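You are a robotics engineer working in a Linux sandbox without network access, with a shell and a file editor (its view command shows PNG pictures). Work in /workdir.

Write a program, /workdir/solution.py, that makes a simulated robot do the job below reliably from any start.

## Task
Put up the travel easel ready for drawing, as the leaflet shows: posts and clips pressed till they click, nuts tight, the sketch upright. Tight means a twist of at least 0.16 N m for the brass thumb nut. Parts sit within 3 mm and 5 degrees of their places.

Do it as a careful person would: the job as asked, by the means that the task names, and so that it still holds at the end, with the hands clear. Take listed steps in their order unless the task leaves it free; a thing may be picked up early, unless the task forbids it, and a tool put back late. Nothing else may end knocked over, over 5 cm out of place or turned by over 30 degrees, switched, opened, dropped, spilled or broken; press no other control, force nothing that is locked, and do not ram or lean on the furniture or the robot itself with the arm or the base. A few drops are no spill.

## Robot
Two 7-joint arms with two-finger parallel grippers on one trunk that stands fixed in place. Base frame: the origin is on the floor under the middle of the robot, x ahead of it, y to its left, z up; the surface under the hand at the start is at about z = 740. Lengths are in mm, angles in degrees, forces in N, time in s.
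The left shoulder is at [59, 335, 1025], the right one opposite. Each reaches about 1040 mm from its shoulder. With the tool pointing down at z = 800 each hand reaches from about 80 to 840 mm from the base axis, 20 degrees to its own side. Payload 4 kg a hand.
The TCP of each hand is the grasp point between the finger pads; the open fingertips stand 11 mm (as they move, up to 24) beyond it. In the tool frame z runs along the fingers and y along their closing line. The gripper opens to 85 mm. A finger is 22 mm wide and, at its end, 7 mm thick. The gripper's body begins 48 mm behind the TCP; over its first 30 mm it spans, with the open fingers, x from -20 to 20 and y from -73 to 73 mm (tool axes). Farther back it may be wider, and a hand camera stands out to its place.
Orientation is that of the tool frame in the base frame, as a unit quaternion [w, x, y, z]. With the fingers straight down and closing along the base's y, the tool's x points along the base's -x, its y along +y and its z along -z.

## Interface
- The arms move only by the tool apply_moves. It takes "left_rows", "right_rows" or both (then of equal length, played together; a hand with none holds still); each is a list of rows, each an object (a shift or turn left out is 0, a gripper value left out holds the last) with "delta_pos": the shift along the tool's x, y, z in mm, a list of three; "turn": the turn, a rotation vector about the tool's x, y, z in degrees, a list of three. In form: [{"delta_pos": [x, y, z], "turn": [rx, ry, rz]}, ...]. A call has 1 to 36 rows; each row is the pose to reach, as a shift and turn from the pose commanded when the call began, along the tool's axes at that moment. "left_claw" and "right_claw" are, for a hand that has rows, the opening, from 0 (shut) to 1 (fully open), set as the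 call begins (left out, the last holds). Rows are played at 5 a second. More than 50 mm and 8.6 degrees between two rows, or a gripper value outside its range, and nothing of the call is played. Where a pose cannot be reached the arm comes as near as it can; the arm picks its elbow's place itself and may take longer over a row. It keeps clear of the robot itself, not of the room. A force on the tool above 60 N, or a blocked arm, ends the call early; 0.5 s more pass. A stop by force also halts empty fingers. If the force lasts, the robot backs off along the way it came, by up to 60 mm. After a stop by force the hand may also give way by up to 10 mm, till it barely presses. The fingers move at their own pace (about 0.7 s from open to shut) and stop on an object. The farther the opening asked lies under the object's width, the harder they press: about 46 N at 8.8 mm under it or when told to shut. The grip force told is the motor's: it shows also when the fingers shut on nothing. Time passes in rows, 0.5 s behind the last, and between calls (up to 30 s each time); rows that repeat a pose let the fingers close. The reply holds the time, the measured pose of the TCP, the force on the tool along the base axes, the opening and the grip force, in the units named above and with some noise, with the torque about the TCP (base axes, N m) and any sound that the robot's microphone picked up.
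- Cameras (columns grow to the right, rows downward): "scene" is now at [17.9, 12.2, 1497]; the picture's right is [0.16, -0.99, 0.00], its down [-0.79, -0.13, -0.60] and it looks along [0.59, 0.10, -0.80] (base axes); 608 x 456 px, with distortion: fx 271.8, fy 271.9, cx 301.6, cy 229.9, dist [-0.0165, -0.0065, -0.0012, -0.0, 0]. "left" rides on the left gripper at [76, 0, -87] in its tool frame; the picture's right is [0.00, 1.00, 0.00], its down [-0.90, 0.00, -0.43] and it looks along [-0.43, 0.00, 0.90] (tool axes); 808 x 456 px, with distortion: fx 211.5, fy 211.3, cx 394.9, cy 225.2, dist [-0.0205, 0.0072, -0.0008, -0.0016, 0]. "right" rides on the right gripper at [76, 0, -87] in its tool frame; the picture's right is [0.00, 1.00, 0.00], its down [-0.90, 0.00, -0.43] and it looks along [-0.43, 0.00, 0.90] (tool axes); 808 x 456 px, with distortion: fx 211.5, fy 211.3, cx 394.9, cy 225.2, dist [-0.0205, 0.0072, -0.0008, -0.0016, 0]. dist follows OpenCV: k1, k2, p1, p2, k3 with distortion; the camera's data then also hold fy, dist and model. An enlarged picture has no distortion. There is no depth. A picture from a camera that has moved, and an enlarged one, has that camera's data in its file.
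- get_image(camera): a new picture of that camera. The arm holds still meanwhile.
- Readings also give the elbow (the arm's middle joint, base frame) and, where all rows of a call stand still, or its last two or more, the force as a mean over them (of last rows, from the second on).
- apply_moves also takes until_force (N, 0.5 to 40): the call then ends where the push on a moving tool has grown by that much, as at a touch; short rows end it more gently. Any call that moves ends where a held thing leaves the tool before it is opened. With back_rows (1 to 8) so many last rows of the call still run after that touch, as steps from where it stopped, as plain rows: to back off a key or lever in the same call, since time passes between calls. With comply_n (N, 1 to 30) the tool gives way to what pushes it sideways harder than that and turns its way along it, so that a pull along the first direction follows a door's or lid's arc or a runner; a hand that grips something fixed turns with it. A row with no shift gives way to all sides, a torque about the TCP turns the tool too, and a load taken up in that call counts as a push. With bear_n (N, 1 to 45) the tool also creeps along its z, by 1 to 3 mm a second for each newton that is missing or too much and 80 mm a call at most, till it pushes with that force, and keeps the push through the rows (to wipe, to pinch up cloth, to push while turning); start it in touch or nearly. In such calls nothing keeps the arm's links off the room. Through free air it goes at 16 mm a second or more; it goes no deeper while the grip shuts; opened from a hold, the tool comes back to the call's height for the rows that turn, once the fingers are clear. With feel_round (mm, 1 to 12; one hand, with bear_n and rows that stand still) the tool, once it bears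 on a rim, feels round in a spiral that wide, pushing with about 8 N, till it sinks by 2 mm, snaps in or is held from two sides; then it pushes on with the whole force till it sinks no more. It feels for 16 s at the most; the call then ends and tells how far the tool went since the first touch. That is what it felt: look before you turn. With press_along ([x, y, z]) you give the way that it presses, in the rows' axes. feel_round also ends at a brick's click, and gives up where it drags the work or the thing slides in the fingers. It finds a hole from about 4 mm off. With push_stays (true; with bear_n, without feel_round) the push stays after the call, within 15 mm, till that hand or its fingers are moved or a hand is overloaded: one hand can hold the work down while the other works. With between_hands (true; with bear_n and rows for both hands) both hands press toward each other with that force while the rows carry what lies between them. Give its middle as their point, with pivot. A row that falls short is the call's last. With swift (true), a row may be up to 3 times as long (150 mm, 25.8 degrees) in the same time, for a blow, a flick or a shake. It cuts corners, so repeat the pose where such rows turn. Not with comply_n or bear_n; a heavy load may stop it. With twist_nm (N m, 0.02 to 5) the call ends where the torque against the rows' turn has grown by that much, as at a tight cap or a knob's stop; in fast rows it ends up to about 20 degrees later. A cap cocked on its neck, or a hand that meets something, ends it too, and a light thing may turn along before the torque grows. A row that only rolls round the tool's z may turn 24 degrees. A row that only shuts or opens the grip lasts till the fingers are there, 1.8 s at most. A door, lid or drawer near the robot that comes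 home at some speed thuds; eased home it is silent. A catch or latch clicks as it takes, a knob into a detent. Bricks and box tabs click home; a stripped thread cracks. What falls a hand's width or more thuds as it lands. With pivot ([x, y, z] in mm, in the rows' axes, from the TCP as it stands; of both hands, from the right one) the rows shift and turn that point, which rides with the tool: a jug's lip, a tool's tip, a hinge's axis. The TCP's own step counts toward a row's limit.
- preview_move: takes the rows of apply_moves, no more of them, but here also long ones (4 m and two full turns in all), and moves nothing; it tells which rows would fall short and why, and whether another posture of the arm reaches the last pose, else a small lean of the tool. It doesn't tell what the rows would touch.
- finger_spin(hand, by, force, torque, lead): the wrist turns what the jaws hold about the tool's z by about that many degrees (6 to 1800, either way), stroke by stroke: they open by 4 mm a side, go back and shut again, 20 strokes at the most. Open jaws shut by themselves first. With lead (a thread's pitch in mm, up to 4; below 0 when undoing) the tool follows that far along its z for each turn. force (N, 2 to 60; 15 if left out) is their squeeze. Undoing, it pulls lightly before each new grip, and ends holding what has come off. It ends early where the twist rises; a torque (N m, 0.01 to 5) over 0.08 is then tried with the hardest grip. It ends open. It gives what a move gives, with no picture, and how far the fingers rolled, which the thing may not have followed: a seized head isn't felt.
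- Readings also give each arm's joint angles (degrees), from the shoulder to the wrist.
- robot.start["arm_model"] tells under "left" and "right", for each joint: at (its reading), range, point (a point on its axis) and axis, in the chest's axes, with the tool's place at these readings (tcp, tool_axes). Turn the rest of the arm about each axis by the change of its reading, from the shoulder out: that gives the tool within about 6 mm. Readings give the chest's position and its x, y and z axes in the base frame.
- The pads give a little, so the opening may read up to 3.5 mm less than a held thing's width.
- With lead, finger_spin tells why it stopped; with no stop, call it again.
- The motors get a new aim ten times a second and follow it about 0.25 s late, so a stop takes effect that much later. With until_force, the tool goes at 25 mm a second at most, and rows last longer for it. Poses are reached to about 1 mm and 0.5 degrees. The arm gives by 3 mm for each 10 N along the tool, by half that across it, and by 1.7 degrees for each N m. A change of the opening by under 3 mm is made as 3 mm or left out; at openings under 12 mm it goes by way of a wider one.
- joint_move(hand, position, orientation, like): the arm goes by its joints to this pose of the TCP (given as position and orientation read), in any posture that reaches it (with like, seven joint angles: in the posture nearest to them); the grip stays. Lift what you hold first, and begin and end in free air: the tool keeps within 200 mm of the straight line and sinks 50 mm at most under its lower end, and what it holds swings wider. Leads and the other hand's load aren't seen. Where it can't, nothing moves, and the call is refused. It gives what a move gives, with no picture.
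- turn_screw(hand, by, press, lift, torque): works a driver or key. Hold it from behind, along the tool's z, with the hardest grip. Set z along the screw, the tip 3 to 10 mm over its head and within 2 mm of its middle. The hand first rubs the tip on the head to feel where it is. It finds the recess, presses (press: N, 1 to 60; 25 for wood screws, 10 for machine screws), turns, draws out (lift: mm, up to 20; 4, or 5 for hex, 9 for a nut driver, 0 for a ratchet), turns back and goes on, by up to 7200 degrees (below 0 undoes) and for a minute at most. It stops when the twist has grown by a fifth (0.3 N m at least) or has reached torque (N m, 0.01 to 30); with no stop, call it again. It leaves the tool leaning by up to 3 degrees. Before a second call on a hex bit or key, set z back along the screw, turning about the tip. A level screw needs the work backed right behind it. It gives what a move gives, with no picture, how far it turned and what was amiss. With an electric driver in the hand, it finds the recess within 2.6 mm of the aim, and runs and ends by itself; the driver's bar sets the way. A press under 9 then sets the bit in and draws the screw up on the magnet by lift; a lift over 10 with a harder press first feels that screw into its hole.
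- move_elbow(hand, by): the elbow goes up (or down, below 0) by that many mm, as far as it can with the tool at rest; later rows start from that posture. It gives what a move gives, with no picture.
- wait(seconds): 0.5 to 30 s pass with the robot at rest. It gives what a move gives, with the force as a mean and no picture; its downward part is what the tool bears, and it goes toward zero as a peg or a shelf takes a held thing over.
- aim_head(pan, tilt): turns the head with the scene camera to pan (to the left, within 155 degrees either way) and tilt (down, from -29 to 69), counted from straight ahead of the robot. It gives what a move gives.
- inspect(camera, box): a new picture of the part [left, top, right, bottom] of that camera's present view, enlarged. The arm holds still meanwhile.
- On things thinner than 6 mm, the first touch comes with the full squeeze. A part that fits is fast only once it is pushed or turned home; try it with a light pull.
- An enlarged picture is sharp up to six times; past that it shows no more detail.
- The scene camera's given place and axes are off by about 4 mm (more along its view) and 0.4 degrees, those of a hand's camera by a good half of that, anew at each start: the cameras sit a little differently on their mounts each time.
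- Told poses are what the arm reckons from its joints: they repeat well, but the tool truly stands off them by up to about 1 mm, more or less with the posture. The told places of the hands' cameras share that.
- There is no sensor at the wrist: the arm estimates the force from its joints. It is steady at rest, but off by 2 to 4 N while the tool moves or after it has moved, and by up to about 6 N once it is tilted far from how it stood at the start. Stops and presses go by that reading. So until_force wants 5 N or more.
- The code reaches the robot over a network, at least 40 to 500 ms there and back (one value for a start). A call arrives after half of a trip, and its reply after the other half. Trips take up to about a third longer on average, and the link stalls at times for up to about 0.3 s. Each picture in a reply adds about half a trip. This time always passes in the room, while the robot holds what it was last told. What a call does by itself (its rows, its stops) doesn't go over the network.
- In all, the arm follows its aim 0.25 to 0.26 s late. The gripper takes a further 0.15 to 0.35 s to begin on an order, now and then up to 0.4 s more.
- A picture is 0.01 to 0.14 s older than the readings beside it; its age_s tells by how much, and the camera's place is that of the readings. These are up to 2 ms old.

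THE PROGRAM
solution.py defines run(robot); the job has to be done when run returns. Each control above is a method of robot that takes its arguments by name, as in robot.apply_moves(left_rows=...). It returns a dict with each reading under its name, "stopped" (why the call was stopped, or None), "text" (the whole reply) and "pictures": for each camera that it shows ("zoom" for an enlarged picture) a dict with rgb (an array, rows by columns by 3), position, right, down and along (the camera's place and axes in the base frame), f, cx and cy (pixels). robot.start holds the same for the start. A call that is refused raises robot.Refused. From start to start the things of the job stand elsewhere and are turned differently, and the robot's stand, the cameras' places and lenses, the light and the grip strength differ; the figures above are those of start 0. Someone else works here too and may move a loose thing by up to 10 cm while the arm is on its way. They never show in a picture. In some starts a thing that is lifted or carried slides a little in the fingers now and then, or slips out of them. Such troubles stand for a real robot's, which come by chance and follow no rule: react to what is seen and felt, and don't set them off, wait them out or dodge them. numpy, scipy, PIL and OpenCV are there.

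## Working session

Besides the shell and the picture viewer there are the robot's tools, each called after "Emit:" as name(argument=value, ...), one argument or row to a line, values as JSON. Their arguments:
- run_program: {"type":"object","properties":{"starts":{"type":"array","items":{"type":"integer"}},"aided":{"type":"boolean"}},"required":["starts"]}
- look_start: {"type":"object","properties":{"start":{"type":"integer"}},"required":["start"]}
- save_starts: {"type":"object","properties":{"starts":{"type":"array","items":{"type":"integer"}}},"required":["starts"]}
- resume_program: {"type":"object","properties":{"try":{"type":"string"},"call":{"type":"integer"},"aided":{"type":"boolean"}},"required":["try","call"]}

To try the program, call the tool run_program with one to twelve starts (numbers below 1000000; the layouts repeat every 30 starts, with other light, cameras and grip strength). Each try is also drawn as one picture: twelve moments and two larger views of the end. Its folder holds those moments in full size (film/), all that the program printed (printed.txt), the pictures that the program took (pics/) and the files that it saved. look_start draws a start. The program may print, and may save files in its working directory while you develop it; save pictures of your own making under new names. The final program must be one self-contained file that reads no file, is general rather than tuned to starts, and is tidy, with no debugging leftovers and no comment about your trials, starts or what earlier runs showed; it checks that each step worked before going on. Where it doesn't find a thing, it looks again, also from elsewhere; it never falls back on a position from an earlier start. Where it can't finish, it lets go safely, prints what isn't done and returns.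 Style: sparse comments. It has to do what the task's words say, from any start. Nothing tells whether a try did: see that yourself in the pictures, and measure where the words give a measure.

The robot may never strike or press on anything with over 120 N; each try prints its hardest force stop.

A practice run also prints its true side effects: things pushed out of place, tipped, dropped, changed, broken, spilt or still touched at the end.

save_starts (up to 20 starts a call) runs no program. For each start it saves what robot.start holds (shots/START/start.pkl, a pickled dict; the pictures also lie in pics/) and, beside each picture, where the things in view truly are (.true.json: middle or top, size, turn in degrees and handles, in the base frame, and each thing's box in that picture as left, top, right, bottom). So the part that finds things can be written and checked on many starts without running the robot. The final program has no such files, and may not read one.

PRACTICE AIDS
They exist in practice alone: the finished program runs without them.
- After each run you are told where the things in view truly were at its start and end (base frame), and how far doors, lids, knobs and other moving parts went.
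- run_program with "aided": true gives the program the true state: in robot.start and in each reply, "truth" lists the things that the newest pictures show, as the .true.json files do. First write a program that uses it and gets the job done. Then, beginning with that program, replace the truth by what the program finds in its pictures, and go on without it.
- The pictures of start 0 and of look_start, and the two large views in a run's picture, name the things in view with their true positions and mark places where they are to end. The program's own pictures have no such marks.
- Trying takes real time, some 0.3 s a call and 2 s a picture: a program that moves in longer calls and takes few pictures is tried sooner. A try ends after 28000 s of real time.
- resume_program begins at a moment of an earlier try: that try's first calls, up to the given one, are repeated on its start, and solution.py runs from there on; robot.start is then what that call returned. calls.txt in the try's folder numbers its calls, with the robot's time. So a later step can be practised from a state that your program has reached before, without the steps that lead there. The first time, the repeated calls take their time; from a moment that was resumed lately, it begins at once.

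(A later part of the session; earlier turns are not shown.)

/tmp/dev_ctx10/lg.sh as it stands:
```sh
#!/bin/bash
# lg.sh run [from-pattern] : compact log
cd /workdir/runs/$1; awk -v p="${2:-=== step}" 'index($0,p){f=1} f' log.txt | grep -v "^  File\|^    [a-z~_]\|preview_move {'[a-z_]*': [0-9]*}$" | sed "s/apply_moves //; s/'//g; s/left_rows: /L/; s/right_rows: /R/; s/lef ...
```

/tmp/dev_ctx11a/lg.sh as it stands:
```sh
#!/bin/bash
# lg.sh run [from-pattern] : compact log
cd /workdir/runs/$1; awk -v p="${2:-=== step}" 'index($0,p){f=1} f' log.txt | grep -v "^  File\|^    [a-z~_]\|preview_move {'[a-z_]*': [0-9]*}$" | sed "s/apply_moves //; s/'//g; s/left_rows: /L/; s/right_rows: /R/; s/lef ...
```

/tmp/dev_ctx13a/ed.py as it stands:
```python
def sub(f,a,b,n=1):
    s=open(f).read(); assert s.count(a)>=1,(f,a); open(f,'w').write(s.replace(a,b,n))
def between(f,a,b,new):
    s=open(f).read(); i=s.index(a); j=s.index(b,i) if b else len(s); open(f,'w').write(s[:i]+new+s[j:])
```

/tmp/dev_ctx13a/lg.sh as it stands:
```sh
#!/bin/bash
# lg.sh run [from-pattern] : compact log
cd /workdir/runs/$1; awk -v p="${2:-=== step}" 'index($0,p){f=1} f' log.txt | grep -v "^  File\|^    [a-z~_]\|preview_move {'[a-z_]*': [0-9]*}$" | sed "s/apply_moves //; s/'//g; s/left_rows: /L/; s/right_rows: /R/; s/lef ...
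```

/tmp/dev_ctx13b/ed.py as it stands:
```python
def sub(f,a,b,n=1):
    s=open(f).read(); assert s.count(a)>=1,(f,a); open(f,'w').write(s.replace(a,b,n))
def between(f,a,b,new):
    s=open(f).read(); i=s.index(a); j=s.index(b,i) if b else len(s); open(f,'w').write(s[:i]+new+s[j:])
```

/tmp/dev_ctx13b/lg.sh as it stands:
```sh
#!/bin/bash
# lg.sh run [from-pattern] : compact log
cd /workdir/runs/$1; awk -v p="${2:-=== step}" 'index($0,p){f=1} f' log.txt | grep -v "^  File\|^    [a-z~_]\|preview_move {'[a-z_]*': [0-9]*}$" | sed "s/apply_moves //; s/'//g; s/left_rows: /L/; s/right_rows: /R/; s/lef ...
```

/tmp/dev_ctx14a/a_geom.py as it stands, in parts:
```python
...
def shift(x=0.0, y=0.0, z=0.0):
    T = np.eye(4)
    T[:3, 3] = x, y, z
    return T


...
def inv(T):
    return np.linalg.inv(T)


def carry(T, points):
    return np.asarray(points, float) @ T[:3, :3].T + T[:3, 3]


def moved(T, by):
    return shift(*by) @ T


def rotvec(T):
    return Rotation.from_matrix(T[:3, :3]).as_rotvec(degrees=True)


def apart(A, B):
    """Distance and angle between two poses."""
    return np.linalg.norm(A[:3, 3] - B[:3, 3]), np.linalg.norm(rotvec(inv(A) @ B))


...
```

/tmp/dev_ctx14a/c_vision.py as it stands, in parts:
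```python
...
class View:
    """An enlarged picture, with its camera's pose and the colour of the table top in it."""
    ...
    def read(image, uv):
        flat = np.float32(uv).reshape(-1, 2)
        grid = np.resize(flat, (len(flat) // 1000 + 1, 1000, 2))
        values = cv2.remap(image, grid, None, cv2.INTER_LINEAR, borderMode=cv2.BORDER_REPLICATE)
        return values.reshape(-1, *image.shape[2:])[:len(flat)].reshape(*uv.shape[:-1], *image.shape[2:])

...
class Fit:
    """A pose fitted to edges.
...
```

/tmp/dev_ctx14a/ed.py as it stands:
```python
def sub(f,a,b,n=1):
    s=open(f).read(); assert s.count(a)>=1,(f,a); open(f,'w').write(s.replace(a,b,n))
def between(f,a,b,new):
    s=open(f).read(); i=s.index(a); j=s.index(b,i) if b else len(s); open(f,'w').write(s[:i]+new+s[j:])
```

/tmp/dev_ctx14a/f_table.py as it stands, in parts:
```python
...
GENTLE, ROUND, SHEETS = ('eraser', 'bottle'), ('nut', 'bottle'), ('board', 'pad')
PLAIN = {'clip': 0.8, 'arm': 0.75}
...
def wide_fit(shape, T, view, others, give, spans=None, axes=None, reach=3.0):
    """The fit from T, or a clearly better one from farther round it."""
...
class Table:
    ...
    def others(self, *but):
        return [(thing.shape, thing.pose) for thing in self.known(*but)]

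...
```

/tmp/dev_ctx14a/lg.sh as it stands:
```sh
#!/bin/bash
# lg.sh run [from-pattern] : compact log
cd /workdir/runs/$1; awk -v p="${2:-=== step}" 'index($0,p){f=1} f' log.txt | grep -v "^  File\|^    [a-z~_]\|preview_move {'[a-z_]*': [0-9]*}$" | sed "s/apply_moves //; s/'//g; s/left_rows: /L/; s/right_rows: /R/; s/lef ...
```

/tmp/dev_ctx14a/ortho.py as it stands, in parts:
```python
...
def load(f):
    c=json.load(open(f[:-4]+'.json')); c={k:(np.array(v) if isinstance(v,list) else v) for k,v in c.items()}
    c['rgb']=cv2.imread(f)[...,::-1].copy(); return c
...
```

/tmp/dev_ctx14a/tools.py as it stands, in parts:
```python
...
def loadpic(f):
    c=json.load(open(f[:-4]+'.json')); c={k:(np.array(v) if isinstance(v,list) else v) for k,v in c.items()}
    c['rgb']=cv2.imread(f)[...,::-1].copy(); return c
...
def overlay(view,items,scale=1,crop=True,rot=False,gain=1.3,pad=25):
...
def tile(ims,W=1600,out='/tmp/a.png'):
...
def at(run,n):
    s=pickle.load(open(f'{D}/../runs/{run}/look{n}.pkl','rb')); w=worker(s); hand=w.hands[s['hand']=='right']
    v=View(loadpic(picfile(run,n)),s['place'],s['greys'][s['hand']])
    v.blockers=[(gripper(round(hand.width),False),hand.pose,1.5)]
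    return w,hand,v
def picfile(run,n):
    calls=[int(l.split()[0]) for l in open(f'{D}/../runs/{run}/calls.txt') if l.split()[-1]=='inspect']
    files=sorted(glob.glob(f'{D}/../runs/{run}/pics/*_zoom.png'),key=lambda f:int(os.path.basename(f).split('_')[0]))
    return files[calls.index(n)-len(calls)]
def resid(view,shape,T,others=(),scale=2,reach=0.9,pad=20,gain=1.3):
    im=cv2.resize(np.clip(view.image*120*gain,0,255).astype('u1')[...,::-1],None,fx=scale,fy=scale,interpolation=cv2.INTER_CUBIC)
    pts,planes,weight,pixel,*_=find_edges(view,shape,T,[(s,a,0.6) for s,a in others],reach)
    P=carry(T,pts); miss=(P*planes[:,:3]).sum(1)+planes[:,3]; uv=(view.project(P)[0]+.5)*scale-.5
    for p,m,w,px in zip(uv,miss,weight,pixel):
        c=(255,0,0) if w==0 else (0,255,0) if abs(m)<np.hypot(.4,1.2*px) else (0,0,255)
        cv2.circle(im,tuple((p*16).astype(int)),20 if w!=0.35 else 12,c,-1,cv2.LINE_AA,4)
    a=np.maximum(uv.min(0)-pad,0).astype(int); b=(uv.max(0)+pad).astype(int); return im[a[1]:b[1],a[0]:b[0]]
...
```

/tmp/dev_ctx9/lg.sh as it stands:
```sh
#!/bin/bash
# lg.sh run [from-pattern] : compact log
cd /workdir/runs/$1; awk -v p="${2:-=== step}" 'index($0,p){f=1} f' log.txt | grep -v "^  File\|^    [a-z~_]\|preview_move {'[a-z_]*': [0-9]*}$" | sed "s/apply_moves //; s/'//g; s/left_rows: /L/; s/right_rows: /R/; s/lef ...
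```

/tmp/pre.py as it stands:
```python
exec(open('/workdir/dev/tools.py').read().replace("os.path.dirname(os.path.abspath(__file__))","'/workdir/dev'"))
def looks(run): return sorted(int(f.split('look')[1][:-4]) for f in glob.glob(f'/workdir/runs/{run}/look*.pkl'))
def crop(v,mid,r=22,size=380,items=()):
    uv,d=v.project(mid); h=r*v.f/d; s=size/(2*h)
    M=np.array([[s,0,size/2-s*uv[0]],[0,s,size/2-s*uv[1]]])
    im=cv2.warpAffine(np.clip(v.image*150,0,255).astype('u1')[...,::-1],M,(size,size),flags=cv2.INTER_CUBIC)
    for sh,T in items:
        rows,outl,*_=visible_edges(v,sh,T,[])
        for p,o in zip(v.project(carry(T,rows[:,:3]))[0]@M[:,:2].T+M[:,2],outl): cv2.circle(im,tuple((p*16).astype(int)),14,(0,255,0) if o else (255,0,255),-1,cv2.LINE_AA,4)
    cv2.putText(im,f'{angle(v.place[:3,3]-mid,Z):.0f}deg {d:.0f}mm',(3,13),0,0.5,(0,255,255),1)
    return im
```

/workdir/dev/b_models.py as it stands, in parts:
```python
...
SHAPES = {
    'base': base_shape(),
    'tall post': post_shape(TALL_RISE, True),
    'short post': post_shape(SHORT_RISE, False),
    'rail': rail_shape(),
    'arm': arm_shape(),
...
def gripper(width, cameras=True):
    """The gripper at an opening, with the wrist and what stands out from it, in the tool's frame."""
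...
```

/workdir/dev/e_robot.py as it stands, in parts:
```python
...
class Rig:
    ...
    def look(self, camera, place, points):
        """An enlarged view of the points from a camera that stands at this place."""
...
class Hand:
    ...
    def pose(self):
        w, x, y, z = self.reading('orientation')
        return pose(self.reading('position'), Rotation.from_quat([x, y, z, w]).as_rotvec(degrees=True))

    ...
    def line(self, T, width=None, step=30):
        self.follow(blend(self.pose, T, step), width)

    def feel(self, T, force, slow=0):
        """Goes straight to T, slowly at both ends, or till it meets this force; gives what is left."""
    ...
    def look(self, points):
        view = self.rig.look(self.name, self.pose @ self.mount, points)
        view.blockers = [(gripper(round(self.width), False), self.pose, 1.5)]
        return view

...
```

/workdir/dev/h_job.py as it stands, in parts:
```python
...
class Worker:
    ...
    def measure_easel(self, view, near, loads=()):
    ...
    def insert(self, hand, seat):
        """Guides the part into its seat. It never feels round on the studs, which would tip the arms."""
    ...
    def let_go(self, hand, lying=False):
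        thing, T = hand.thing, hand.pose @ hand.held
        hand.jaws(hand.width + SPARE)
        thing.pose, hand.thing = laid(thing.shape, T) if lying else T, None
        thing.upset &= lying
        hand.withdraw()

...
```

Emit:
run_program(
  starts=[1,4,7,12,17,23],
  aided=true,
)

```text
start 1: the program ran to its end; ended at 178 s after 95 calls; force stops 0; side effects: ez board on the floor; ez pad is still touched; picture: runs/036_start1/film.png
truly, at the start (base frame, mm): travel easel base middle [650.0, 108.0, 751.0], turned -83.0 degrees; easel cross rail middle [629.0, 322.0, 746.0], turned 0.0 degrees; sloping easel arm middle [654.0, -96.0, 762.0], turned -91.0 degrees; sloping easel arm middle [615.0, -354.0, 762.0], turned -157.0 degrees; easel ledge middle [714.0, 399.0, 752.0], turned -5.0 degrees; notched plywood board middle [597.0, 537.0, 824.0], turned -8.0 degrees; spiral drawing pad middle [588.0, 483.0, 820.0], turned -8.0 degrees; green drafting pencil middle [495.0, 162.0, 756.0], turned -104.0 degrees; blue gum eraser middle [441.0, -288.0, 753.0], turned -151.0 degrees; sealed sepia bottle middle [448.0, -159.0, 776.0], turned -24.0 degrees; short easel post middle [428.0, -8.0, 750.0], turned -45.0 degrees; short easel post middle [503.0, -298.0, 750.0], turned -118.0 degrees; tall easel post middle [608.0, -179.0, 804.0], turned -14.0 degrees; tall easel post middle [654.0, -191.0, 804.0], turned -104.0 degrees; brass thumb nut middle [497.0, -69.0, 746.0], turned -153.0 degrees; brass thumb nut middle [426.0, -85.0, 746.0], turned -165.0 degrees
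truly, at the end (base frame, mm): travel easel base middle [650.0, 108.0, 751.0], turned -83.0 degrees; easel cross rail middle [629.0, 322.0, 746.0], turned 0.0 degrees; sloping easel arm middle [654.0, -96.0, 762.0], turned -91.0 degrees; sloping easel arm middle [615.0, -354.0, 762.0], turned -157.0 degrees; easel ledge middle [714.0, 399.0, 752.0], turned -5.0 degrees; notched plywood board middle [274.0, 611.0, 7.0], turned 102.0 degrees; spiral drawing pad middle [374.0, 564.0, 1074.0], turned 9.0 degrees; green drafting pencil middle [495.0, 162.0, 756.0], turned -104.0 degrees; blue gum eraser middle [441.0, -288.0, 753.0], turned -151.0 degrees; sealed sepia bottle middle [448.0, -159.0, 776.0], turned -24.0 degrees; short easel post middle [428.0, -8.0, 750.0], turned -45.0 degrees; short easel post middle [503.0, -298.0, 750.0], turned -118.0 degrees; tall easel post middle [608.0, -179.0, 804.0], turned -14.0 degrees; tall easel post middle [654.0, -191.0, 804.0], turned -104.0 degrees; brass thumb nut middle [497.0, -69.0, 746.0], turned -153.0 degrees; brass thumb nut middle [426.0, -85.0, 746.0], turned -165.0 degrees
board 1 the left hand has no way there
pad 0 the left hand has no way there
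on easel: 0, calls 90, real 214 s

start 4: the program ran to its end; ended at 249 s after 125 calls; force stops 0; side effects: none; picture: runs/036_start4/film.png
truly, at the start (base frame, mm): travel easel base middle [421.0, -29.0, 751.0], turned -93.0 degrees; easel cross rail middle [361.0, 178.0, 746.0], turned -2.0 degrees; sloping easel arm middle [402.0, -244.0, 762.0], turned -81.0 degrees; sloping easel arm middle [428.0, -302.0, 762.0], turned -90.0 degrees; easel ledge middle [412.0, 246.0, 752.0], turned -3.0 degrees; notched plywood board middle [455.0, 390.0, 824.0], turned 18.0 degrees; spiral drawing pad middle [471.0, 338.0, 820.0], turned 18.0 degrees; green drafting pencil middle [269.0, 52.0, 756.0], turned -100.0 degrees; blue gum eraser middle [254.0, -240.0, 753.0], turned 159.0 degrees; sealed sepia bottle middle [267.0, -308.0, 776.0], turned -114.0 degrees; short easel post middle [592.0, -248.0, 750.0], turned -51.0 degrees; short easel post middle [518.0, -485.0, 750.0], turned 122.0 degrees; tall easel post middle [393.0, -364.0, 804.0], turned 3.0 degrees; tall easel post middle [441.0, -362.0, 804.0], turned -87.0 degrees; brass thumb nut middle [237.0, -121.0, 746.0], turned 118.0 degrees; brass thumb nut middle [341.0, -487.0, 746.0], turned 147.0 degrees
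truly, at the end (base frame, mm): travel easel base middle [421.0, -29.0, 751.0], turned -93.0 degrees; easel cross rail middle [361.0, 178.0, 746.0], turned -2.0 degrees; sloping easel arm middle [402.0, -244.0, 762.0], turned -81.0 degrees; sloping easel arm middle [428.0, -302.0, 762.0], turned -90.0 degrees; easel ledge middle [412.0, 246.0, 752.0], turned -3.0 degrees; notched plywood board middle [464.0, 364.0, 838.0], turned 18.0 degrees; spiral drawing pad middle [471.0, 335.0, 820.0], turned 18.0 degrees; green drafting pencil middle [269.0, 52.0, 756.0], turned -100.0 degrees; blue gum eraser middle [254.0, -240.0, 753.0], turned 159.0 degrees; sealed sepia bottle middle [267.0, -308.0, 776.0], turned -114.0 degrees; short easel post middle [592.0, -248.0, 750.0], turned -51.0 degrees; short easel post middle [518.0, -485.0, 750.0], turned 122.0 degrees; tall easel post middle [393.0, -364.0, 804.0], turned 3.0 degrees; tall easel post middle [441.0, -362.0, 804.0], turned -87.0 degrees; brass thumb nut middle [237.0, -121.0, 746.0], turned 118.0 degrees; brass thumb nut middle [341.0, -487.0, 746.0], turned 147.0 degrees
board 2 the board is not where it was
pad 0 the pad is not where it was
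on easel: 0, calls 125, real 243 s

start 7: the program ran to its end; ended at 212 s after 108 calls; force stops 0; side effects: none; picture: runs/036_start7/film.png
truly, at the start (base frame, mm): travel easel base middle [521.0, -5.0, 751.0], turned -88.0 degrees; easel cross rail middle [513.0, 221.0, 746.0], turned 7.0 degrees; sloping easel arm middle [540.0, -209.0, 762.0], turned -90.0 degrees; sloping easel arm middle [530.0, -253.0, 762.0], turned -88.0 degrees; easel ledge middle [543.0, 293.0, 752.0], turned -1.0 degrees; notched plywood board middle [504.0, 461.0, 824.0], turned -22.0 degrees; spiral drawing pad middle [482.0, 411.0, 820.0], turned -22.0 degrees; green drafting pencil middle [346.0, -18.0, 756.0], turned -100.0 degrees; blue gum eraser middle [381.0, -246.0, 753.0], turned 134.0 degrees; sealed sepia bottle middle [708.0, -420.0, 776.0], turned 12.0 degrees; short easel post middle [785.0, -236.0, 750.0], turned 175.0 degrees; short easel post middle [654.0, -108.0, 750.0], turned -143.0 degrees; tall easel post middle [506.0, -336.0, 804.0], turned 1.0 degrees; tall easel post middle [554.0, -336.0, 804.0], turned -89.0 degrees; brass thumb nut middle [391.0, -404.0, 746.0], turned -95.0 degrees; brass thumb nut middle [557.0, -433.0, 746.0], turned 54.0 degrees
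truly, at the end (base frame, mm): travel easel base middle [521.0, -5.0, 751.0], turned -88.0 degrees; easel cross rail middle [513.0, 221.0, 746.0], turned 7.0 degrees; sloping easel arm middle [540.0, -209.0, 762.0], turned -90.0 degrees; sloping easel arm middle [530.0, -253.0, 762.0], turned -88.0 degrees; easel ledge middle [543.0, 293.0, 752.0], turned -1.0 degrees; notched plywood board middle [534.0, 525.0, 753.0], turned -22.0 degrees; spiral drawing pad middle [484.0, 410.0, 820.0], turned -22.0 degrees; green drafting pencil middle [346.0, -18.0, 756.0], turned -100.0 degrees; blue gum eraser middle [381.0, -246.0, 753.0], turned 134.0 degrees; sealed sepia bottle middle [708.0, -420.0, 776.0], turned 12.0 degrees; short easel post middle [785.0, -236.0, 750.0], turned 175.0 degrees; short easel post middle [654.0, -108.0, 750.0], turned -143.0 degrees; tall easel post middle [506.0, -336.0, 804.0], turned 1.0 degrees; tall easel post middle [554.0, -336.0, 804.0], turned -89.0 degrees; brass thumb nut middle [391.0, -404.0, 746.0], turned -95.0 degrees; brass thumb nut middle [557.0, -433.0, 746.0], turned 54.0 degrees
board 2 the board is not where it was
pad 1 the pad is not where it was
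on easel: 0, calls 108, real 225 s

start 12: the program ran to its end; ended at 174 s after 89 calls; force stops 0; side effects: none; picture: runs/036_start12/film.png
truly, at the start (base frame, mm): travel easel base middle [558.0, 123.0, 751.0], turned -89.0 degrees; easel cross rail middle [533.0, 341.0, 746.0], turned 7.0 degrees; sloping easel arm middle [585.0, -97.0, 762.0], turned -87.0 degrees; sloping easel arm middle [578.0, -141.0, 762.0], turned -87.0 degrees; easel ledge middle [616.0, 415.0, 752.0], turned 1.0 degrees; notched plywood board middle [675.0, 562.0, 824.0], turned -15.0 degrees; spiral drawing pad middle [660.0, 510.0, 820.0], turned -15.0 degrees; green drafting pencil middle [427.0, 136.0, 756.0], turned -91.0 degrees; blue gum eraser middle [366.0, -84.0, 753.0], turned 31.0 degrees; sealed sepia bottle middle [492.0, -299.0, 776.0], turned -162.0 degrees; short easel post middle [574.0, -340.0, 750.0], turned -159.0 degrees; short easel post middle [707.0, 67.0, 750.0], turned 51.0 degrees; tall easel post middle [580.0, -211.0, 804.0], turned -4.0 degrees; tall easel post middle [628.0, -215.0, 804.0], turned -94.0 degrees; brass thumb nut middle [401.0, -220.0, 746.0], turned 28.0 degrees; brass thumb nut middle [424.0, -116.0, 746.0], turned -71.0 degrees
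truly, at the end (base frame, mm): travel easel base middle [558.0, 123.0, 751.0], turned -89.0 degrees; easel cross rail middle [533.0, 341.0, 746.0], turned 7.0 degrees; sloping easel arm middle [585.0, -97.0, 762.0], turned -87.0 degrees; sloping easel arm middle [578.0, -141.0, 762.0], turned -87.0 degrees; easel ledge middle [616.0, 415.0, 752.0], turned 1.0 degrees; notched plywood board middle [661.0, 565.0, 825.0], turned -15.0 degrees; spiral drawing pad middle [660.0, 510.0, 820.0], turned -15.0 degrees; green drafting pencil middle [427.0, 136.0, 756.0], turned -91.0 degrees; blue gum eraser middle [366.0, -84.0, 753.0], turned 31.0 degrees; sealed sepia bottle middle [492.0, -299.0, 776.0], turned -162.0 degrees; short easel post middle [574.0, -340.0, 750.0], turned -159.0 degrees; short easel post middle [707.0, 67.0, 750.0], turned 51.0 degrees; tall easel post middle [580.0, -211.0, 804.0], turned -4.0 degrees; tall easel post middle [628.0, -215.0, 804.0], turned -94.0 degrees; brass thumb nut middle [401.0, -220.0, 746.0], turned 28.0 degrees; brass thumb nut middle [424.0, -116.0, 746.0], turned -71.0 degrees
no take
Traceback (most recent call last):
  File "solution.py", line 2209, in run
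    _run(robot)
    ~~~~^^^^^^^
  File "solution.py", line 2063, in run
    done = list(itertools.takewhile(builder.put, STEPS))
  File "solution.py", line 2228, in _lab2
    plan = w.plan([thing], seat); start, stop, hand, g = plan.legs[0]; hand = w.hands[hand]
                                                         ~~~~~~~~~^^^
IndexError: list index out of range

on easel: 0, calls 89, real 194 s

start 17: the program ran to its end; ended at 194 s after 81 calls; force stops 0; side effects: none; picture: runs/036_start17/film.png
truly, at the start (base frame, mm): travel easel base middle [572.0, 112.0, 751.0], turned -95.0 degrees; easel cross rail middle [547.0, 327.0, 746.0], turned -2.0 degrees; sloping easel arm middle [591.0, -98.0, 762.0], turned -86.0 degrees; sloping easel arm middle [404.0, -373.0, 762.0], turned 24.0 degrees; easel ledge middle [582.0, 417.0, 752.0], turned 8.0 degrees; notched plywood board middle [654.0, 554.0, 824.0], turned 5.0 degrees; spiral drawing pad middle [658.0, 501.0, 820.0], turned 5.0 degrees; green drafting pencil middle [430.0, 203.0, 756.0], turned -99.0 degrees; blue gum eraser middle [431.0, -43.0, 753.0], turned 162.0 degrees; sealed sepia bottle middle [708.0, -335.0, 776.0], turned -29.0 degrees; short easel post middle [655.0, -156.0, 750.0], turned 36.0 degrees; short easel post middle [721.0, 60.0, 750.0], turned 12.0 degrees; tall easel post middle [555.0, -229.0, 804.0], turned 4.0 degrees; tall easel post middle [603.0, -225.0, 804.0], turned -86.0 degrees; brass thumb nut middle [419.0, -222.0, 746.0], turned 62.0 degrees; brass thumb nut middle [490.0, -415.0, 746.0], turned 59.0 degrees
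truly, at the end (base frame, mm): travel easel base middle [572.0, 112.0, 751.0], turned -95.0 degrees; easel cross rail middle [547.0, 327.0, 746.0], turned -2.0 degrees; sloping easel arm middle [591.0, -98.0, 762.0], turned -86.0 degrees; sloping easel arm middle [404.0, -373.0, 762.0], turned 24.0 degrees; easel ledge middle [582.0, 417.0, 752.0], turned 8.0 degrees; notched plywood board middle [657.0, 528.0, 838.0], turned 5.0 degrees; spiral drawing pad middle [658.0, 498.0, 820.0], turned 5.0 degrees; green drafting pencil middle [430.0, 203.0, 756.0], turned -99.0 degrees; blue gum eraser middle [431.0, -43.0, 753.0], turned 162.0 degrees; sealed sepia bottle middle [708.0, -335.0, 776.0], turned -29.0 degrees; short easel post middle [655.0, -156.0, 750.0], turned 36.0 degrees; short easel post middle [721.0, 60.0, 750.0], turned 12.0 degrees; tall easel post middle [555.0, -229.0, 804.0], turned 4.0 degrees; tall easel post middle [603.0, -225.0, 804.0], turned -86.0 degrees; brass thumb nut middle [419.0, -222.0, 746.0], turned 62.0 degrees; brass thumb nut middle [490.0, -415.0, 746.0], turned 59.0 degrees
board 1 the board is not where it was
pad 0 the pad is not where it was
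on easel: 0, calls 81, real 233 s

start 23: the program ran to its end; ended at 160 s after 84 calls; force stops 0; side effects: none; picture: runs/036_start23/film.png
truly, at the start (base frame, mm): travel easel base middle [462.0, 106.0, 751.0], turned -88.0 degrees; easel cross rail middle [471.0, 327.0, 746.0], turned 0.0 degrees; sloping easel arm middle [338.0, -260.0, 762.0], turned -178.0 degrees; sloping easel arm middle [450.0, -130.0, 762.0], turned 84.0 degrees; easel ledge middle [524.0, 397.0, 752.0], turned -1.0 degrees; notched plywood board middle [569.0, 522.0, 824.0], turned -9.0 degrees; spiral drawing pad middle [560.0, 469.0, 820.0], turned -9.0 degrees; green drafting pencil middle [325.0, 123.0, 756.0], turned -92.0 degrees; blue gum eraser middle [286.0, -98.0, 753.0], turned 71.0 degrees; sealed sepia bottle middle [702.0, -186.0, 776.0], turned 3.0 degrees; short easel post middle [686.0, -269.0, 750.0], turned -116.0 degrees; short easel post middle [585.0, 185.0, 750.0], turned -91.0 degrees; tall easel post middle [446.0, -233.0, 804.0], turned -23.0 degrees; tall easel post middle [490.0, -252.0, 804.0], turned -113.0 degrees; brass thumb nut middle [591.0, 0.0, 746.0], turned 40.0 degrees; brass thumb nut middle [286.0, 237.0, 746.0], turned 161.0 degrees
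truly, at the end (base frame, mm): travel easel base middle [462.0, 106.0, 751.0], turned -88.0 degrees; easel cross rail middle [471.0, 327.0, 746.0], turned 0.0 degrees; sloping easel arm middle [338.0, -260.0, 762.0], turned -178.0 degrees; sloping easel arm middle [450.0, -130.0, 762.0], turned 84.0 degrees; easel ledge middle [524.0, 397.0, 752.0], turned -1.0 degrees; notched plywood board middle [565.0, 496.0, 838.0], turned -9.0 degrees; spiral drawing pad middle [559.0, 466.0, 820.0], turned -9.0 degrees; green drafting pencil middle [325.0, 123.0, 756.0], turned -92.0 degrees; blue gum eraser middle [286.0, -98.0, 753.0], turned 71.0 degrees; sealed sepia bottle middle [702.0, -186.0, 776.0], turned 3.0 degrees; short easel post middle [686.0, -269.0, 750.0], turned -116.0 degrees; short easel post middle [585.0, 185.0, 750.0], turned -91.0 degrees; tall easel post middle [446.0, -233.0, 804.0], turned -23.0 degrees; tall easel post middle [490.0, -252.0, 804.0], turned -113.0 degrees; brass thumb nut middle [591.0, 0.0, 746.0], turned 40.0 degrees; brass thumb nut middle [286.0, 237.0, 746.0], turned 161.0 degrees
board 2 the board is not where it was
pad 0 the pad is not where it was
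on easel: 0, calls 84, real 186 s
```

```bash
cd /workdir/dev; f(){ grep -v "^> \(measure\|let_go\|put\|insert\|check\)" | sed 's/ j\[[-0-9,]*\]//; s/the commanded pose.*//'; }; ./lg.sh 036_start17 "plan board" 170 | f | head -34;  ./lg.sh 036_start23 "plan board" 170 | f | head -60; ls ../runs/036*/sheet*.pkl | wc -l
```

```text
   plan board at [654. 555. 825.] up [  0 100  -1] cost 1.9 0.0s [(0, 1, L, 15, 0.9, 1.0)]
> take left board   
> send_home right
   #56 {R13, claw: 1.0} t159 p[400.8,-571.2,1029.3] F[-1.1,-1.3,-2.0] w85.1 g0.0
   #58 {L9, claw: 1.0} t161 p[632.1,547.6,968.6] F[-1.4,0.5,1.5] w85.1 g0.0
   #60 {L5, claw: 0.19} t164 p[640.2,549.5,931.8] F[-0.8,2.0,2.2] w16.0 g0.0
   #61 {L13, until_force: 9} t167 p[648.5,550.7,901.5] F[-1.7,1.7,0.6] w16.0 g0.0
     feel left 0.5
   #62 {L1, claw: 0.0} t168 p[648.5,550.3,901.5] F[-1.4,0.6,2.0] w6.1 g39.4
   #63 {L5} t170 p[648.7,550.5,936.4] F[-2.9,0.1,-3.3] w6.1 g38.6
     fits 0.82/0.81 0.82/0.81 0.67/0.82 0.72/0.80 0.82/0.81 0.75/0.80
     took True [-34.9  -2.6 151.6] r[-89.6 -11.6 -12. ]
   #65 {L21} t175 p[561.5,154.5,1013.2] F[-3.2,0.7,-1.7] w6.1 g39.3
   #68 {L3} t177 p[561.7,154.0,1043.1] F[-2.1,0.8,-1.2] w6.1 g39.7
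> lay_down left  
   #70 {L21} t182 p[649.9,550.2,937.5] F[-2.3,1.5,-0.5] w6.1 g39.1
   #72 {L2} t184 p[648.4,549.7,930.7] F[-2.1,-0.8,0.0] w6.1 g39.5
   #73 {L12, until_force: 6} t186 p[648.9,550.0,921.3] F[-2.7,0.9,2.6] w6.1 g39.0 STOP stopped in row 5 (left hand): the force on the tool change
     feel left 21.3
   #74 {L1, claw: 0.19} t187 p[648.9,550.0,921.3] F[-2.3,0.7,2.7] w16.0 g0.1
   #75 {L6} t189 p[631.4,547.9,988.8] F[-1.6,0.8,3.1] w16.0 g0.1
   plan board at [654. 555. 844.] up [  0 100   0] cost 1.6 0.0s [(0, 1, L, 45, 0.9, 0.7)]
> take left board   
   #77 {L6, claw: 1.0} t191 p[594.9,545.2,972.7] F[-2.5,0.9,-0.2] w85.1 g0.0
! take: the board is not where it was
     fits 0.24/0.39 0.40/0.26 0.32/0.25 0.25/0.33 0.31/0.30 0.27/0.33
   plan pad at [659. 501. 820.] up [  0 100   0] cost 0.3 0.0s [(0, 1, L, 15, 0.1, 0.2)]
> take left pad   
   #80 {L6, claw: 1.0} t194 p[635.7,498.9,959.2] F[-2.3,1.8,0.4] w85.1 g0.1
! take: the pad is not where it was
     fits 0.24/0.01 0.64/0.07 0.63/0.07 0.66/0.07 0.64/0.07 0.55/0.07
   plan board at [569. 521. 825.] up [  0 100   0] cost 1.6 0.0s [(0, 1, L, 0, 0.8, 0.8)]
> take left board   
> send_home right
   #40 {R15, claw: 1.0} t96 p[399.9,-570.7,1031.3] F[0.2,-0.5,-0.3] w85.3 g0.0
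   #42 {L7, claw: 1.0} t98 p[568.6,516.7,972.4] F[1.4,1.9,0.4] w85.3 g0.1
   #44 {L5, claw: 0.19} t100 p[568.8,518.4,933.8] F[0.9,1.9,-0.8] w16.6 g0.0
   #45 {L13, until_force: 9} t104 p[569.8,518.8,902.1] F[0.0,1.8,0.1] w16.6 g0.0
     feel left 0.4
   #46 {L1, claw: 0.0} t105 p[569.5,518.2,901.4] F[0.5,0.6,0.2] w6.1 g35.1
   #47 {L5} t107 p[569.1,518.6,937.2] F[0.0,1.3,-3.0] w6.1 g35.0
     fits 0.87/0.81 0.87/0.81 0.67/0.80 0.65/0.79 0.87/0.81 0.65/0.81
     took True [ -1.2  -2.3 155.4] r[-90.2  -0.3  -0.1]
   #49 {L18} t111 p[443.6,140.7,1013.0] F[0.2,2.1,-3.0] w6.1 g35.4
   #52 {L3} t113 p[443.7,139.8,1043.3] F[-0.5,2.2,-4.2] w6.1 g35.2
> lay_down left  
   #54 {L18} t118 p[570.9,518.5,935.8] F[-0.1,1.5,-3.0] w6.1 g35.0
   #56 {L2} t119 p[569.4,518.4,930.2] F[0.3,2.7,-1.4] w6.1 g35.2
   #57 {L12, until_force: 6} t121 p[569.2,518.1,921.3] F[1.4,2.3,-0.1] w6.1 g35.1 STOP stopped in row 5 (left hand): the force on the tool change
     feel left 21.4
   #58 {L1, claw: 0.19} t122 p[569.1,518.2,921.3] F[1.1,2.2,0.2] w15.8 g0.0
   #59 {L6} t124 p[569.5,517.5,991.4] F[-0.9,-0.4,-1.7] w15.8 g0.2
   plan board at [569. 523. 844.] up [  0 100  -1] cost 1.6 0.0s [(0, 1, L, 0, 0.8, 0.8)]
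> take left board   
   #61 {L3, claw: 1.0} t126 p[555.0,519.8,995.1] F[0.4,2.2,-0.7] w85.3 g0.1
   #63 {L5, claw: 0.19} t128 p[568.6,518.0,958.2] F[0.3,1.6,0.4] w15.8 g0.0
   #64 {L13, until_force: 9} t131 p[571.3,517.6,926.5] F[1.6,1.9,1.2] w15.8 g0.2
     feel left 0.2
   #65 {L1, claw: 0.0} t133 p[571.4,517.5,926.6] F[1.5,1.8,1.3] w5.8 g34.2
   #66 {L5} t134 p[571.1,517.1,961.8] F[0.5,2.4,-2.9] w5.8 g34.1
     fits 0.62/0.68 0.57/0.68 0.57/0.68 0.68/0.70 0.57/0.68 0.63/0.70
     took True [-12.9  -3.8 160.3] r[-89.6  -5.4  -5. ]
   #68 {L19} t139 p[443.8,141.1,1012.8] F[-0.6,0.7,-1.6] w5.8 g34.1
   #71 {L3} t141 p[443.3,141.5,1042.5] F[-0.1,1.4,-3.8] w5.8 g35.0
> lay_down left  
   #73 {L19} t146 p[571.0,518.2,961.1] F[0.3,1.4,-0.1] w5.8 g34.1
   #75 {L2} t148 p[571.2,516.8,955.2] F[0.4,2.4,0.0] w5.8 g34.0
   #76 {L12, until_force: 6} t149 p[571.9,517.7,946.7] F[-0.8,2.3,-1.6] w5.8 g34.4 STOP stopped in row 5 (left hand): the force on the tool chan
     feel left 21.6
   #77 {L1, claw: 0.19} t150 p[571.9,517.7,946.7] F[-0.4,2.0,-1.4] w15.8 g0.0
   #78 {L6} t152 p[562.8,519.3,1015.9] F[2.0,2.2,0.2] w15.8 g0.0
   plan board at [578. 521. 865.] up [  0 100   0] cost 1.6 0.0s [(0, 1, L, 45, 0.8, 0.9)]
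> take left board   
   #80 {L9, claw: 1.0} t156 p[497.2,528.5,977.7] F[2.3,1.3,-1.3] w85.3 g0.1
! take: the board is not where it was
     fits 0.37/0.30 0.39/0.26 0.38/0.23 0.42/0.26 0.35/0.15 0.42/0.16
   plan pad at [561. 468. 820.] up [  0 100   1] cost 0.0 0.0s [(0, 1, L, 0, 0.0, 0.0)]
> take left pad   
   #83 {L10, claw: 1.0} t160 p[560.7,468.9,963.5] F[0.6,1.7,-0.8] w85.3 g0.1
! take: the pad is not where it was
     fits 0.29/0.01 0.73/0.08 0.60/0.08 0.56/0.08 0.66/0.07 0.57/0.08
11
```

```bash
cd /workdir/dev; cat > /tmp/t_h.py <<'EOF'
exec(open('/tmp/pre.py').read())
def sample(f):
    run=f.split('/')[-2]; n=int(f.split('sheet')[1][:-4]); d=pickle.load(open(f,'rb'))
    w,hand,v=at(run,n)
    front=View(loadpic(picfile(run,n+1)),w.head@w.head_error,w.rig.greys['scene'])
    front.blockers=[(gripper(round(hand.width)),hand.pose,3)]
    return run,n,d,w,hand,v,front
def err(hand,T,d):
    E=inv(hand.pose@d['true'])@T; sh=SHAPES[d['kind']]
    return f"{carry(E,np.zeros(3)).round(1)} {rotvec(E).round(1)}"
if __name__=='__main__':
  ims=[]
  for f in sorted(glob.glob('/workdir/runs/036*/sheet*.pkl')):
    run,n,d,w,hand,v,front=sample(f); sh=hand.thing.shape; tool=hand.pose
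    fit=wide_fit(sh,tool@hand.held,front,w.table.others(),(3,1.5,3,0.5,2,0.5),(15,0,15,0,20,0),tool)
    print(run,n,d['kind'],'prior',err(hand,tool@hand.held,d),'head',round(fit.support,2),round(fit.tint,2),err(hand,fit.pose,d))
    ims.append(overlay(front,[(sh,fit.pose)],0.66,crop=False,gain=1.0))
  tile(ims,1620)
EOF
python /tmp/t_h.py
```

```text
036_start1 49 board prior [0. 0. 0.] [ 0. -0. -0.] head 0.98 0.99 [ 0.6 -0.8 -0.3] [ 0.1  0.1 -0. ]
036_start12 58 board prior [-0.  0.  0.] [ 0. -0.  0.] head 0.99 0.99 [-1.1  0.1 -0.9] [ 0.1 -0.  -0.2]
036_start12 80 board prior [-16.5   0.4   0. ] [-0.   0.  -6.5] head 0.96 0.98 [  5.7 -21.7  -2.2] [ 0.6  0.1 -1.5]
036_start17 66 board prior [-0. -0.  0.] [-0. -0. -0.] head 0.99 0.98 [ 1.   0.4 -1.4] [ 0.2 -0.1 -0.1]
036_start23 50 board prior [ 0.  0. -0.] [-0.  0. -0.] head 0.99 0.99 [ 0.2 -1.1 -1.4] [ 0.5  0.1 -0. ]
036_start23 69 board prior [12.7  5.8 -0.1] [0.  0.  6.6] head 0.95 0.99 [ -7.8 -21.4  -1.7] [0.6 0.1 0.3]
036_start4 109 board prior [16.1  4.6  0. ] [-0.   0.   5.3] head 0.98 0.99 [ -5.8 -18.6   0.3] [ 0.3 -0.1 -0.1]
036_start4 88 board prior [ 0. -0.  0.] [-0. -0. -0.] head 0.98 0.99 [0.8 0.3 1.1] [-0.2 -0.1 -0.1]
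036_start7 55 board prior [0. 0. 0.] [-0.  0. -0.] head 0.98 0.99 [-0.6  0.  -0.8] [ 0.1 -0.1 -0.3]
036_start7 74 board prior [-16.9   3.    0. ] [-0.  -0.  -6.2] head 0.99 0.99 [ -6.6 -24.4  -1.2] [ 0.3  0.1 -3. ]
036_start7 96 pad prior [ 0.  0. -0.] [ 0. -0. -0.] head 0.97 0.71 [ 0.3 -0.8 -2.3] [ 0.7  0.  -0.4]
```

View /tmp/a.png

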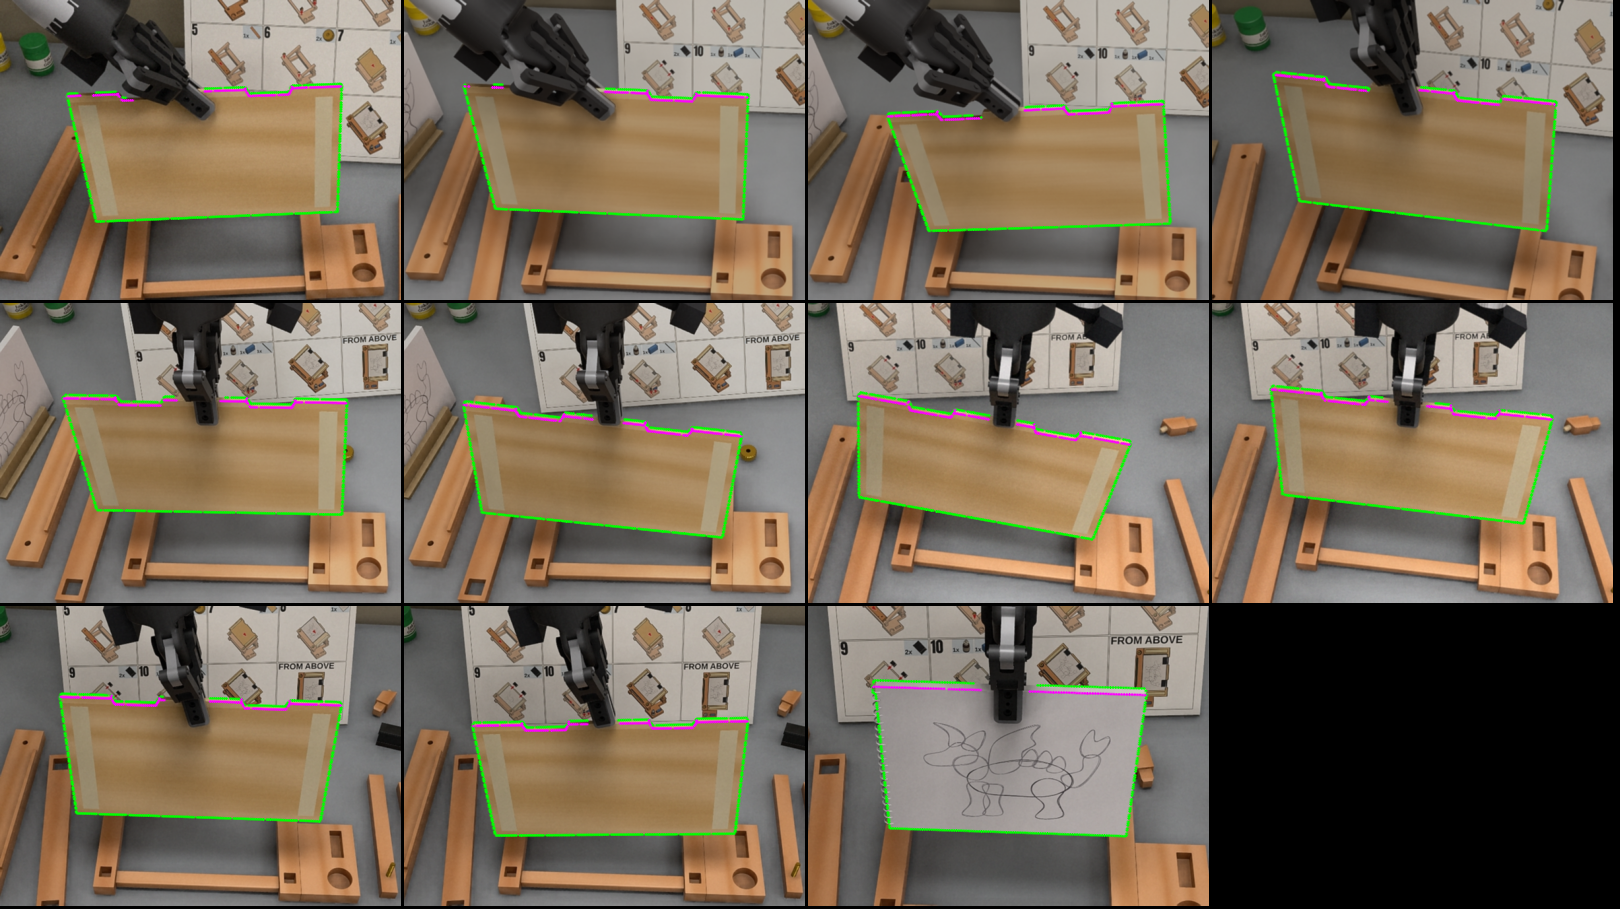

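```bash
cd /workdir/dev; cat > /tmp/e3.py <<'EOF'
import sys; sys.path.insert(0,'/workdir/dev')
from ed import *
between('h_job.py', '''    def measure_load(''', '''    def measure_easel(''', '''    def measure_face(self, hand):
        """The hand's camera sees a sheet in the hand edge on, so the head finds how it has slid."""
        shape, T = hand.thing.shape, hand.pose @ hand.held
        view = self.rig.look('scene', self.head @ self.head_error, carry(T, 1.4 * shape.corners - 0.4 * shape.middle))
        view.blockers = [(gripper(round(hand.width)), hand.pose, 3)]
        for spans in ((12, 0, 12, 0, 10, 0), (18, 0, 18, 0, 24, 0)):
            fit = wide_fit(shape, T, view, self.table.others(), (3, 0.3, 3, 0.1, 2, 0.1), spans, hand.pose, 5)
            if fit.support > 0.75:
                hand.held = inv(hand.pose) @ fit.pose
                break

    def measure_load(self, hand, view):
        """Finds how the part sits in the hand; false if the view does not show it."""
        thing, tool = hand.thing, hand.pose
        give, spans = (1.2, 0.4, 1.2, 0.4, 0.8, 0.4), (9, 0, 9, 0, 15, 0)
        if thing.kind in SHEETS:
            self.measure_face(hand)
            give, spans = (1, 0.4, 0.4, 0.4, 0.1, 0.4), None
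        fit = wide_fit(thing.shape, tool @ hand.held, view, self.table.others(), give, spans, tool)
        if fit.support > 0.5:
            hand.held = inv(tool) @ fit.pose
        return fit.support > PLAIN.get(thing.kind, 0.5)

''')
between('h_job.py', '''        hand.line(moved(T, Z * (height - 6))''', '''    def let_go(''', '''        for aside in (0, 2, -2, 4, -4) if thing.kind in SHEETS else (0,):
            tool = T @ shift(z=aside) @ inv(hand.held)
            hand.line(moved(tool, Z * (height - 6)))
            if hand.feel(moved(tool, -Z * 1.5), 6) < 10:
                break

''')
EOF
python /tmp/e3.py; cat > /tmp/t_h2.py <<'EOF'
__name__='x'
exec(open('/tmp/t_h.py').read())
import time
rng=np.random.default_rng(1)
for f in sorted(glob.glob('/workdir/runs/036*/sheet*.pkl')):
    run,n,d,w,hand,v,front=sample(f)
    if apart(d['off'],np.eye(4))[1]>0: continue
    w.rig.look=lambda *a: front
    out=[]
    for k in range(7):
        off=pose((rng.uniform(-10,10),0,rng.uniform(-12,12)),(0,rng.uniform(-22,22),0)) if k else np.eye(4)
        hand.held=off@d['true']; t=time.time(); ok=w.measure_load(hand,v)
        E=inv(d['true'])@hand.held
        out.append(f"{rotvec(off)[1]:.0f}:{'' if ok else '!'}{E[:3,3].round(1)}{apart(E,np.eye(4))[1]:.1f}" if k==0 or apart(E,np.eye(4))[0]>1.5 else f"{rotvec(off)[1]:.0f}:ok")
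    print(run,d['kind'],*out,round(time.time()-t,1),flush=True)
EOF
python /tmp/t_h2.py
```

```text
036_start1 board 0:[ 0.4 -0.8  0.2]0.2 -16:ok -3:ok 2:ok 2:ok -9:ok -4:ok 0.1
036_start12 board 0:[-1.2  0.4 -0.1]0.2 11:ok 21:ok 2:ok 21:ok 5:ok 18:ok 0.3
036_start17 board 0:[ 0.9  1.1 -0.5]0.4 -2:[ 1.   1.1 -0.5]0.4 16:[ 1.   1.1 -0.5]0.4 15:[ 1.   1.1 -0.5]0.4 11:[ 1.   1.1 -0.5]0.4 8:[ 1.   1.1 -0.5]0.4 13:[ 1.   1.1 -0.5]0.4 0.2
036_start23 board 0:[-0.4 -1.  -0.1]0.1 16:ok -1:ok 6:ok -10:ok 13:ok -1:ok 0.1
036_start4 board 0:[-0.  -0.2  0.1]0.4 4:ok 18:ok 7:ok -13:ok 14:ok -8:ok 0.1
036_start7 board 0:[-1.   0.3  0. ]0.4 -5:ok -3:ok -5:ok -3:ok 14:ok -13:ok 0.2
036_start7 pad 0:[ 0.5  0.  -0. ]0.0 -11:[-17.8   8.7   0.1]10.7 12:![20.9  8.8  0.1]11.6 -5:[-10.4   9.5   0.1]5.4 -2:[-6.5 -3.8  0. ]1.9 10:[26.4 -6.  -0.3]10.0 -6:[-17.5   2.    0. ]5.8 0.4
```

```bash
cd /workdir/dev; cat > /tmp/t_h3.py <<'EOF'
__name__='x'
exec(open('/tmp/t_h.py').read())
rng=np.random.default_rng(1)
run,n,d,w,hand,v,front=sample('/workdir/runs/036_start7/sheet96.pkl')
sh=hand.thing.shape; ims=[]
for k in range(6):
    off=pose((rng.uniform(-10,10),0,rng.uniform(-12,12)),(0,rng.uniform(-22,22),0))
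    T=hand.pose@off@d['true']
    for spans in ((12, 0, 12, 0, 10, 0), (18, 0, 18, 0, 24, 0)):
        fit=wide_fit(sh,T,front,w.table.others(),(3,0.3,3,0.1,2,0.1),spans,hand.pose,5)
        print(k,err(hand,T,d),'->',err(hand,fit.pose,d),round(fit.support,2),round(fit.tint,2))
    ims.append(resid(front,sh,fit.pose,w.table.others(),1,pad=40))
fit=Fit(sh,hand.pose@d['true'],front,w.table.others(),(3,0.3,3,0.1,2,0.1),hand.pose); print(fit.support,fit.tint)
ims.append(resid(front,sh,fit.pose,w.table.others(),1,pad=40))
tile(ims,1620)
EOF
python /tmp/t_h3.py
```

```text
0 [-39.4  -5.4  -0.1] [  0.    0.1 -15.7] -> [-6.5 -3.1 -0. ] [ 0.   0.  -5.1] 0.21 0.7
0 [-39.4  -5.4  -0.1] [  0.    0.1 -15.7] -> [ 0.4 -0.6 -0.1] [ 0.  -0.  -0.4] 0.54 0.69
1 [0.3 4.8 0. ] [ 0.   0.  -3.4] -> [ 0.4  1.1 -0.1] [ 0.  -0.  -0.4] 0.6 0.7
1 [0.3 4.8 0. ] [ 0.   0.  -3.4] -> [ 0.4  1.  -0.1] [ 0.  -0.  -0.4] 0.61 0.7
2 [12.1  2.3  0. ] [-0.  -0.   2.2] -> [ 0.4 -0.6 -0.1] [ 0.   0.  -0.4] 0.53 0.69
2 [12.1  2.3  0. ] [-0.  -0.   2.2] -> [-0.2  0.2 -0.2] [ 0.1 -0.  -0.8] 0.69 0.69
3 [-5.2 -6.  -0. ] [-0.  -0.   1.7] -> [ 0.4 -0.6 -0.1] [ 0.  -0.  -0.4] 0.54 0.7
3 [-5.2 -6.  -0. ] [-0.  -0.   1.7] -> [-0.2  0.3 -0.2] [ 0.  -0.  -0.8] 0.67 0.69
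4 [-25.5  -5.3  -0. ] [ 0.   0.  -8.7] -> [ 0.4 -0.6 -0.1] [ 0.  -0.  -0.4] 0.54 0.7
4 [-25.5  -5.3  -0. ] [ 0.   0.  -8.7] -> [ 0.4 -0.6 -0.1] [ 0.  -0.  -0.4] 0.54 0.7
5 [-11.8   9.2   0. ] [ 0.   0.  -4.3] -> [ 0.4 -0.6 -0.1] [ 0.  -0.  -0.4] 0.54 0.7
5 [-11.8   9.2   0. ] [ 0.   0.  -4.3] -> [ 0.4 -0.6 -0.1] [ 0.  -0.  -0.4] 0.54 0.7
0.5370717589607747 0.695042610168457
```

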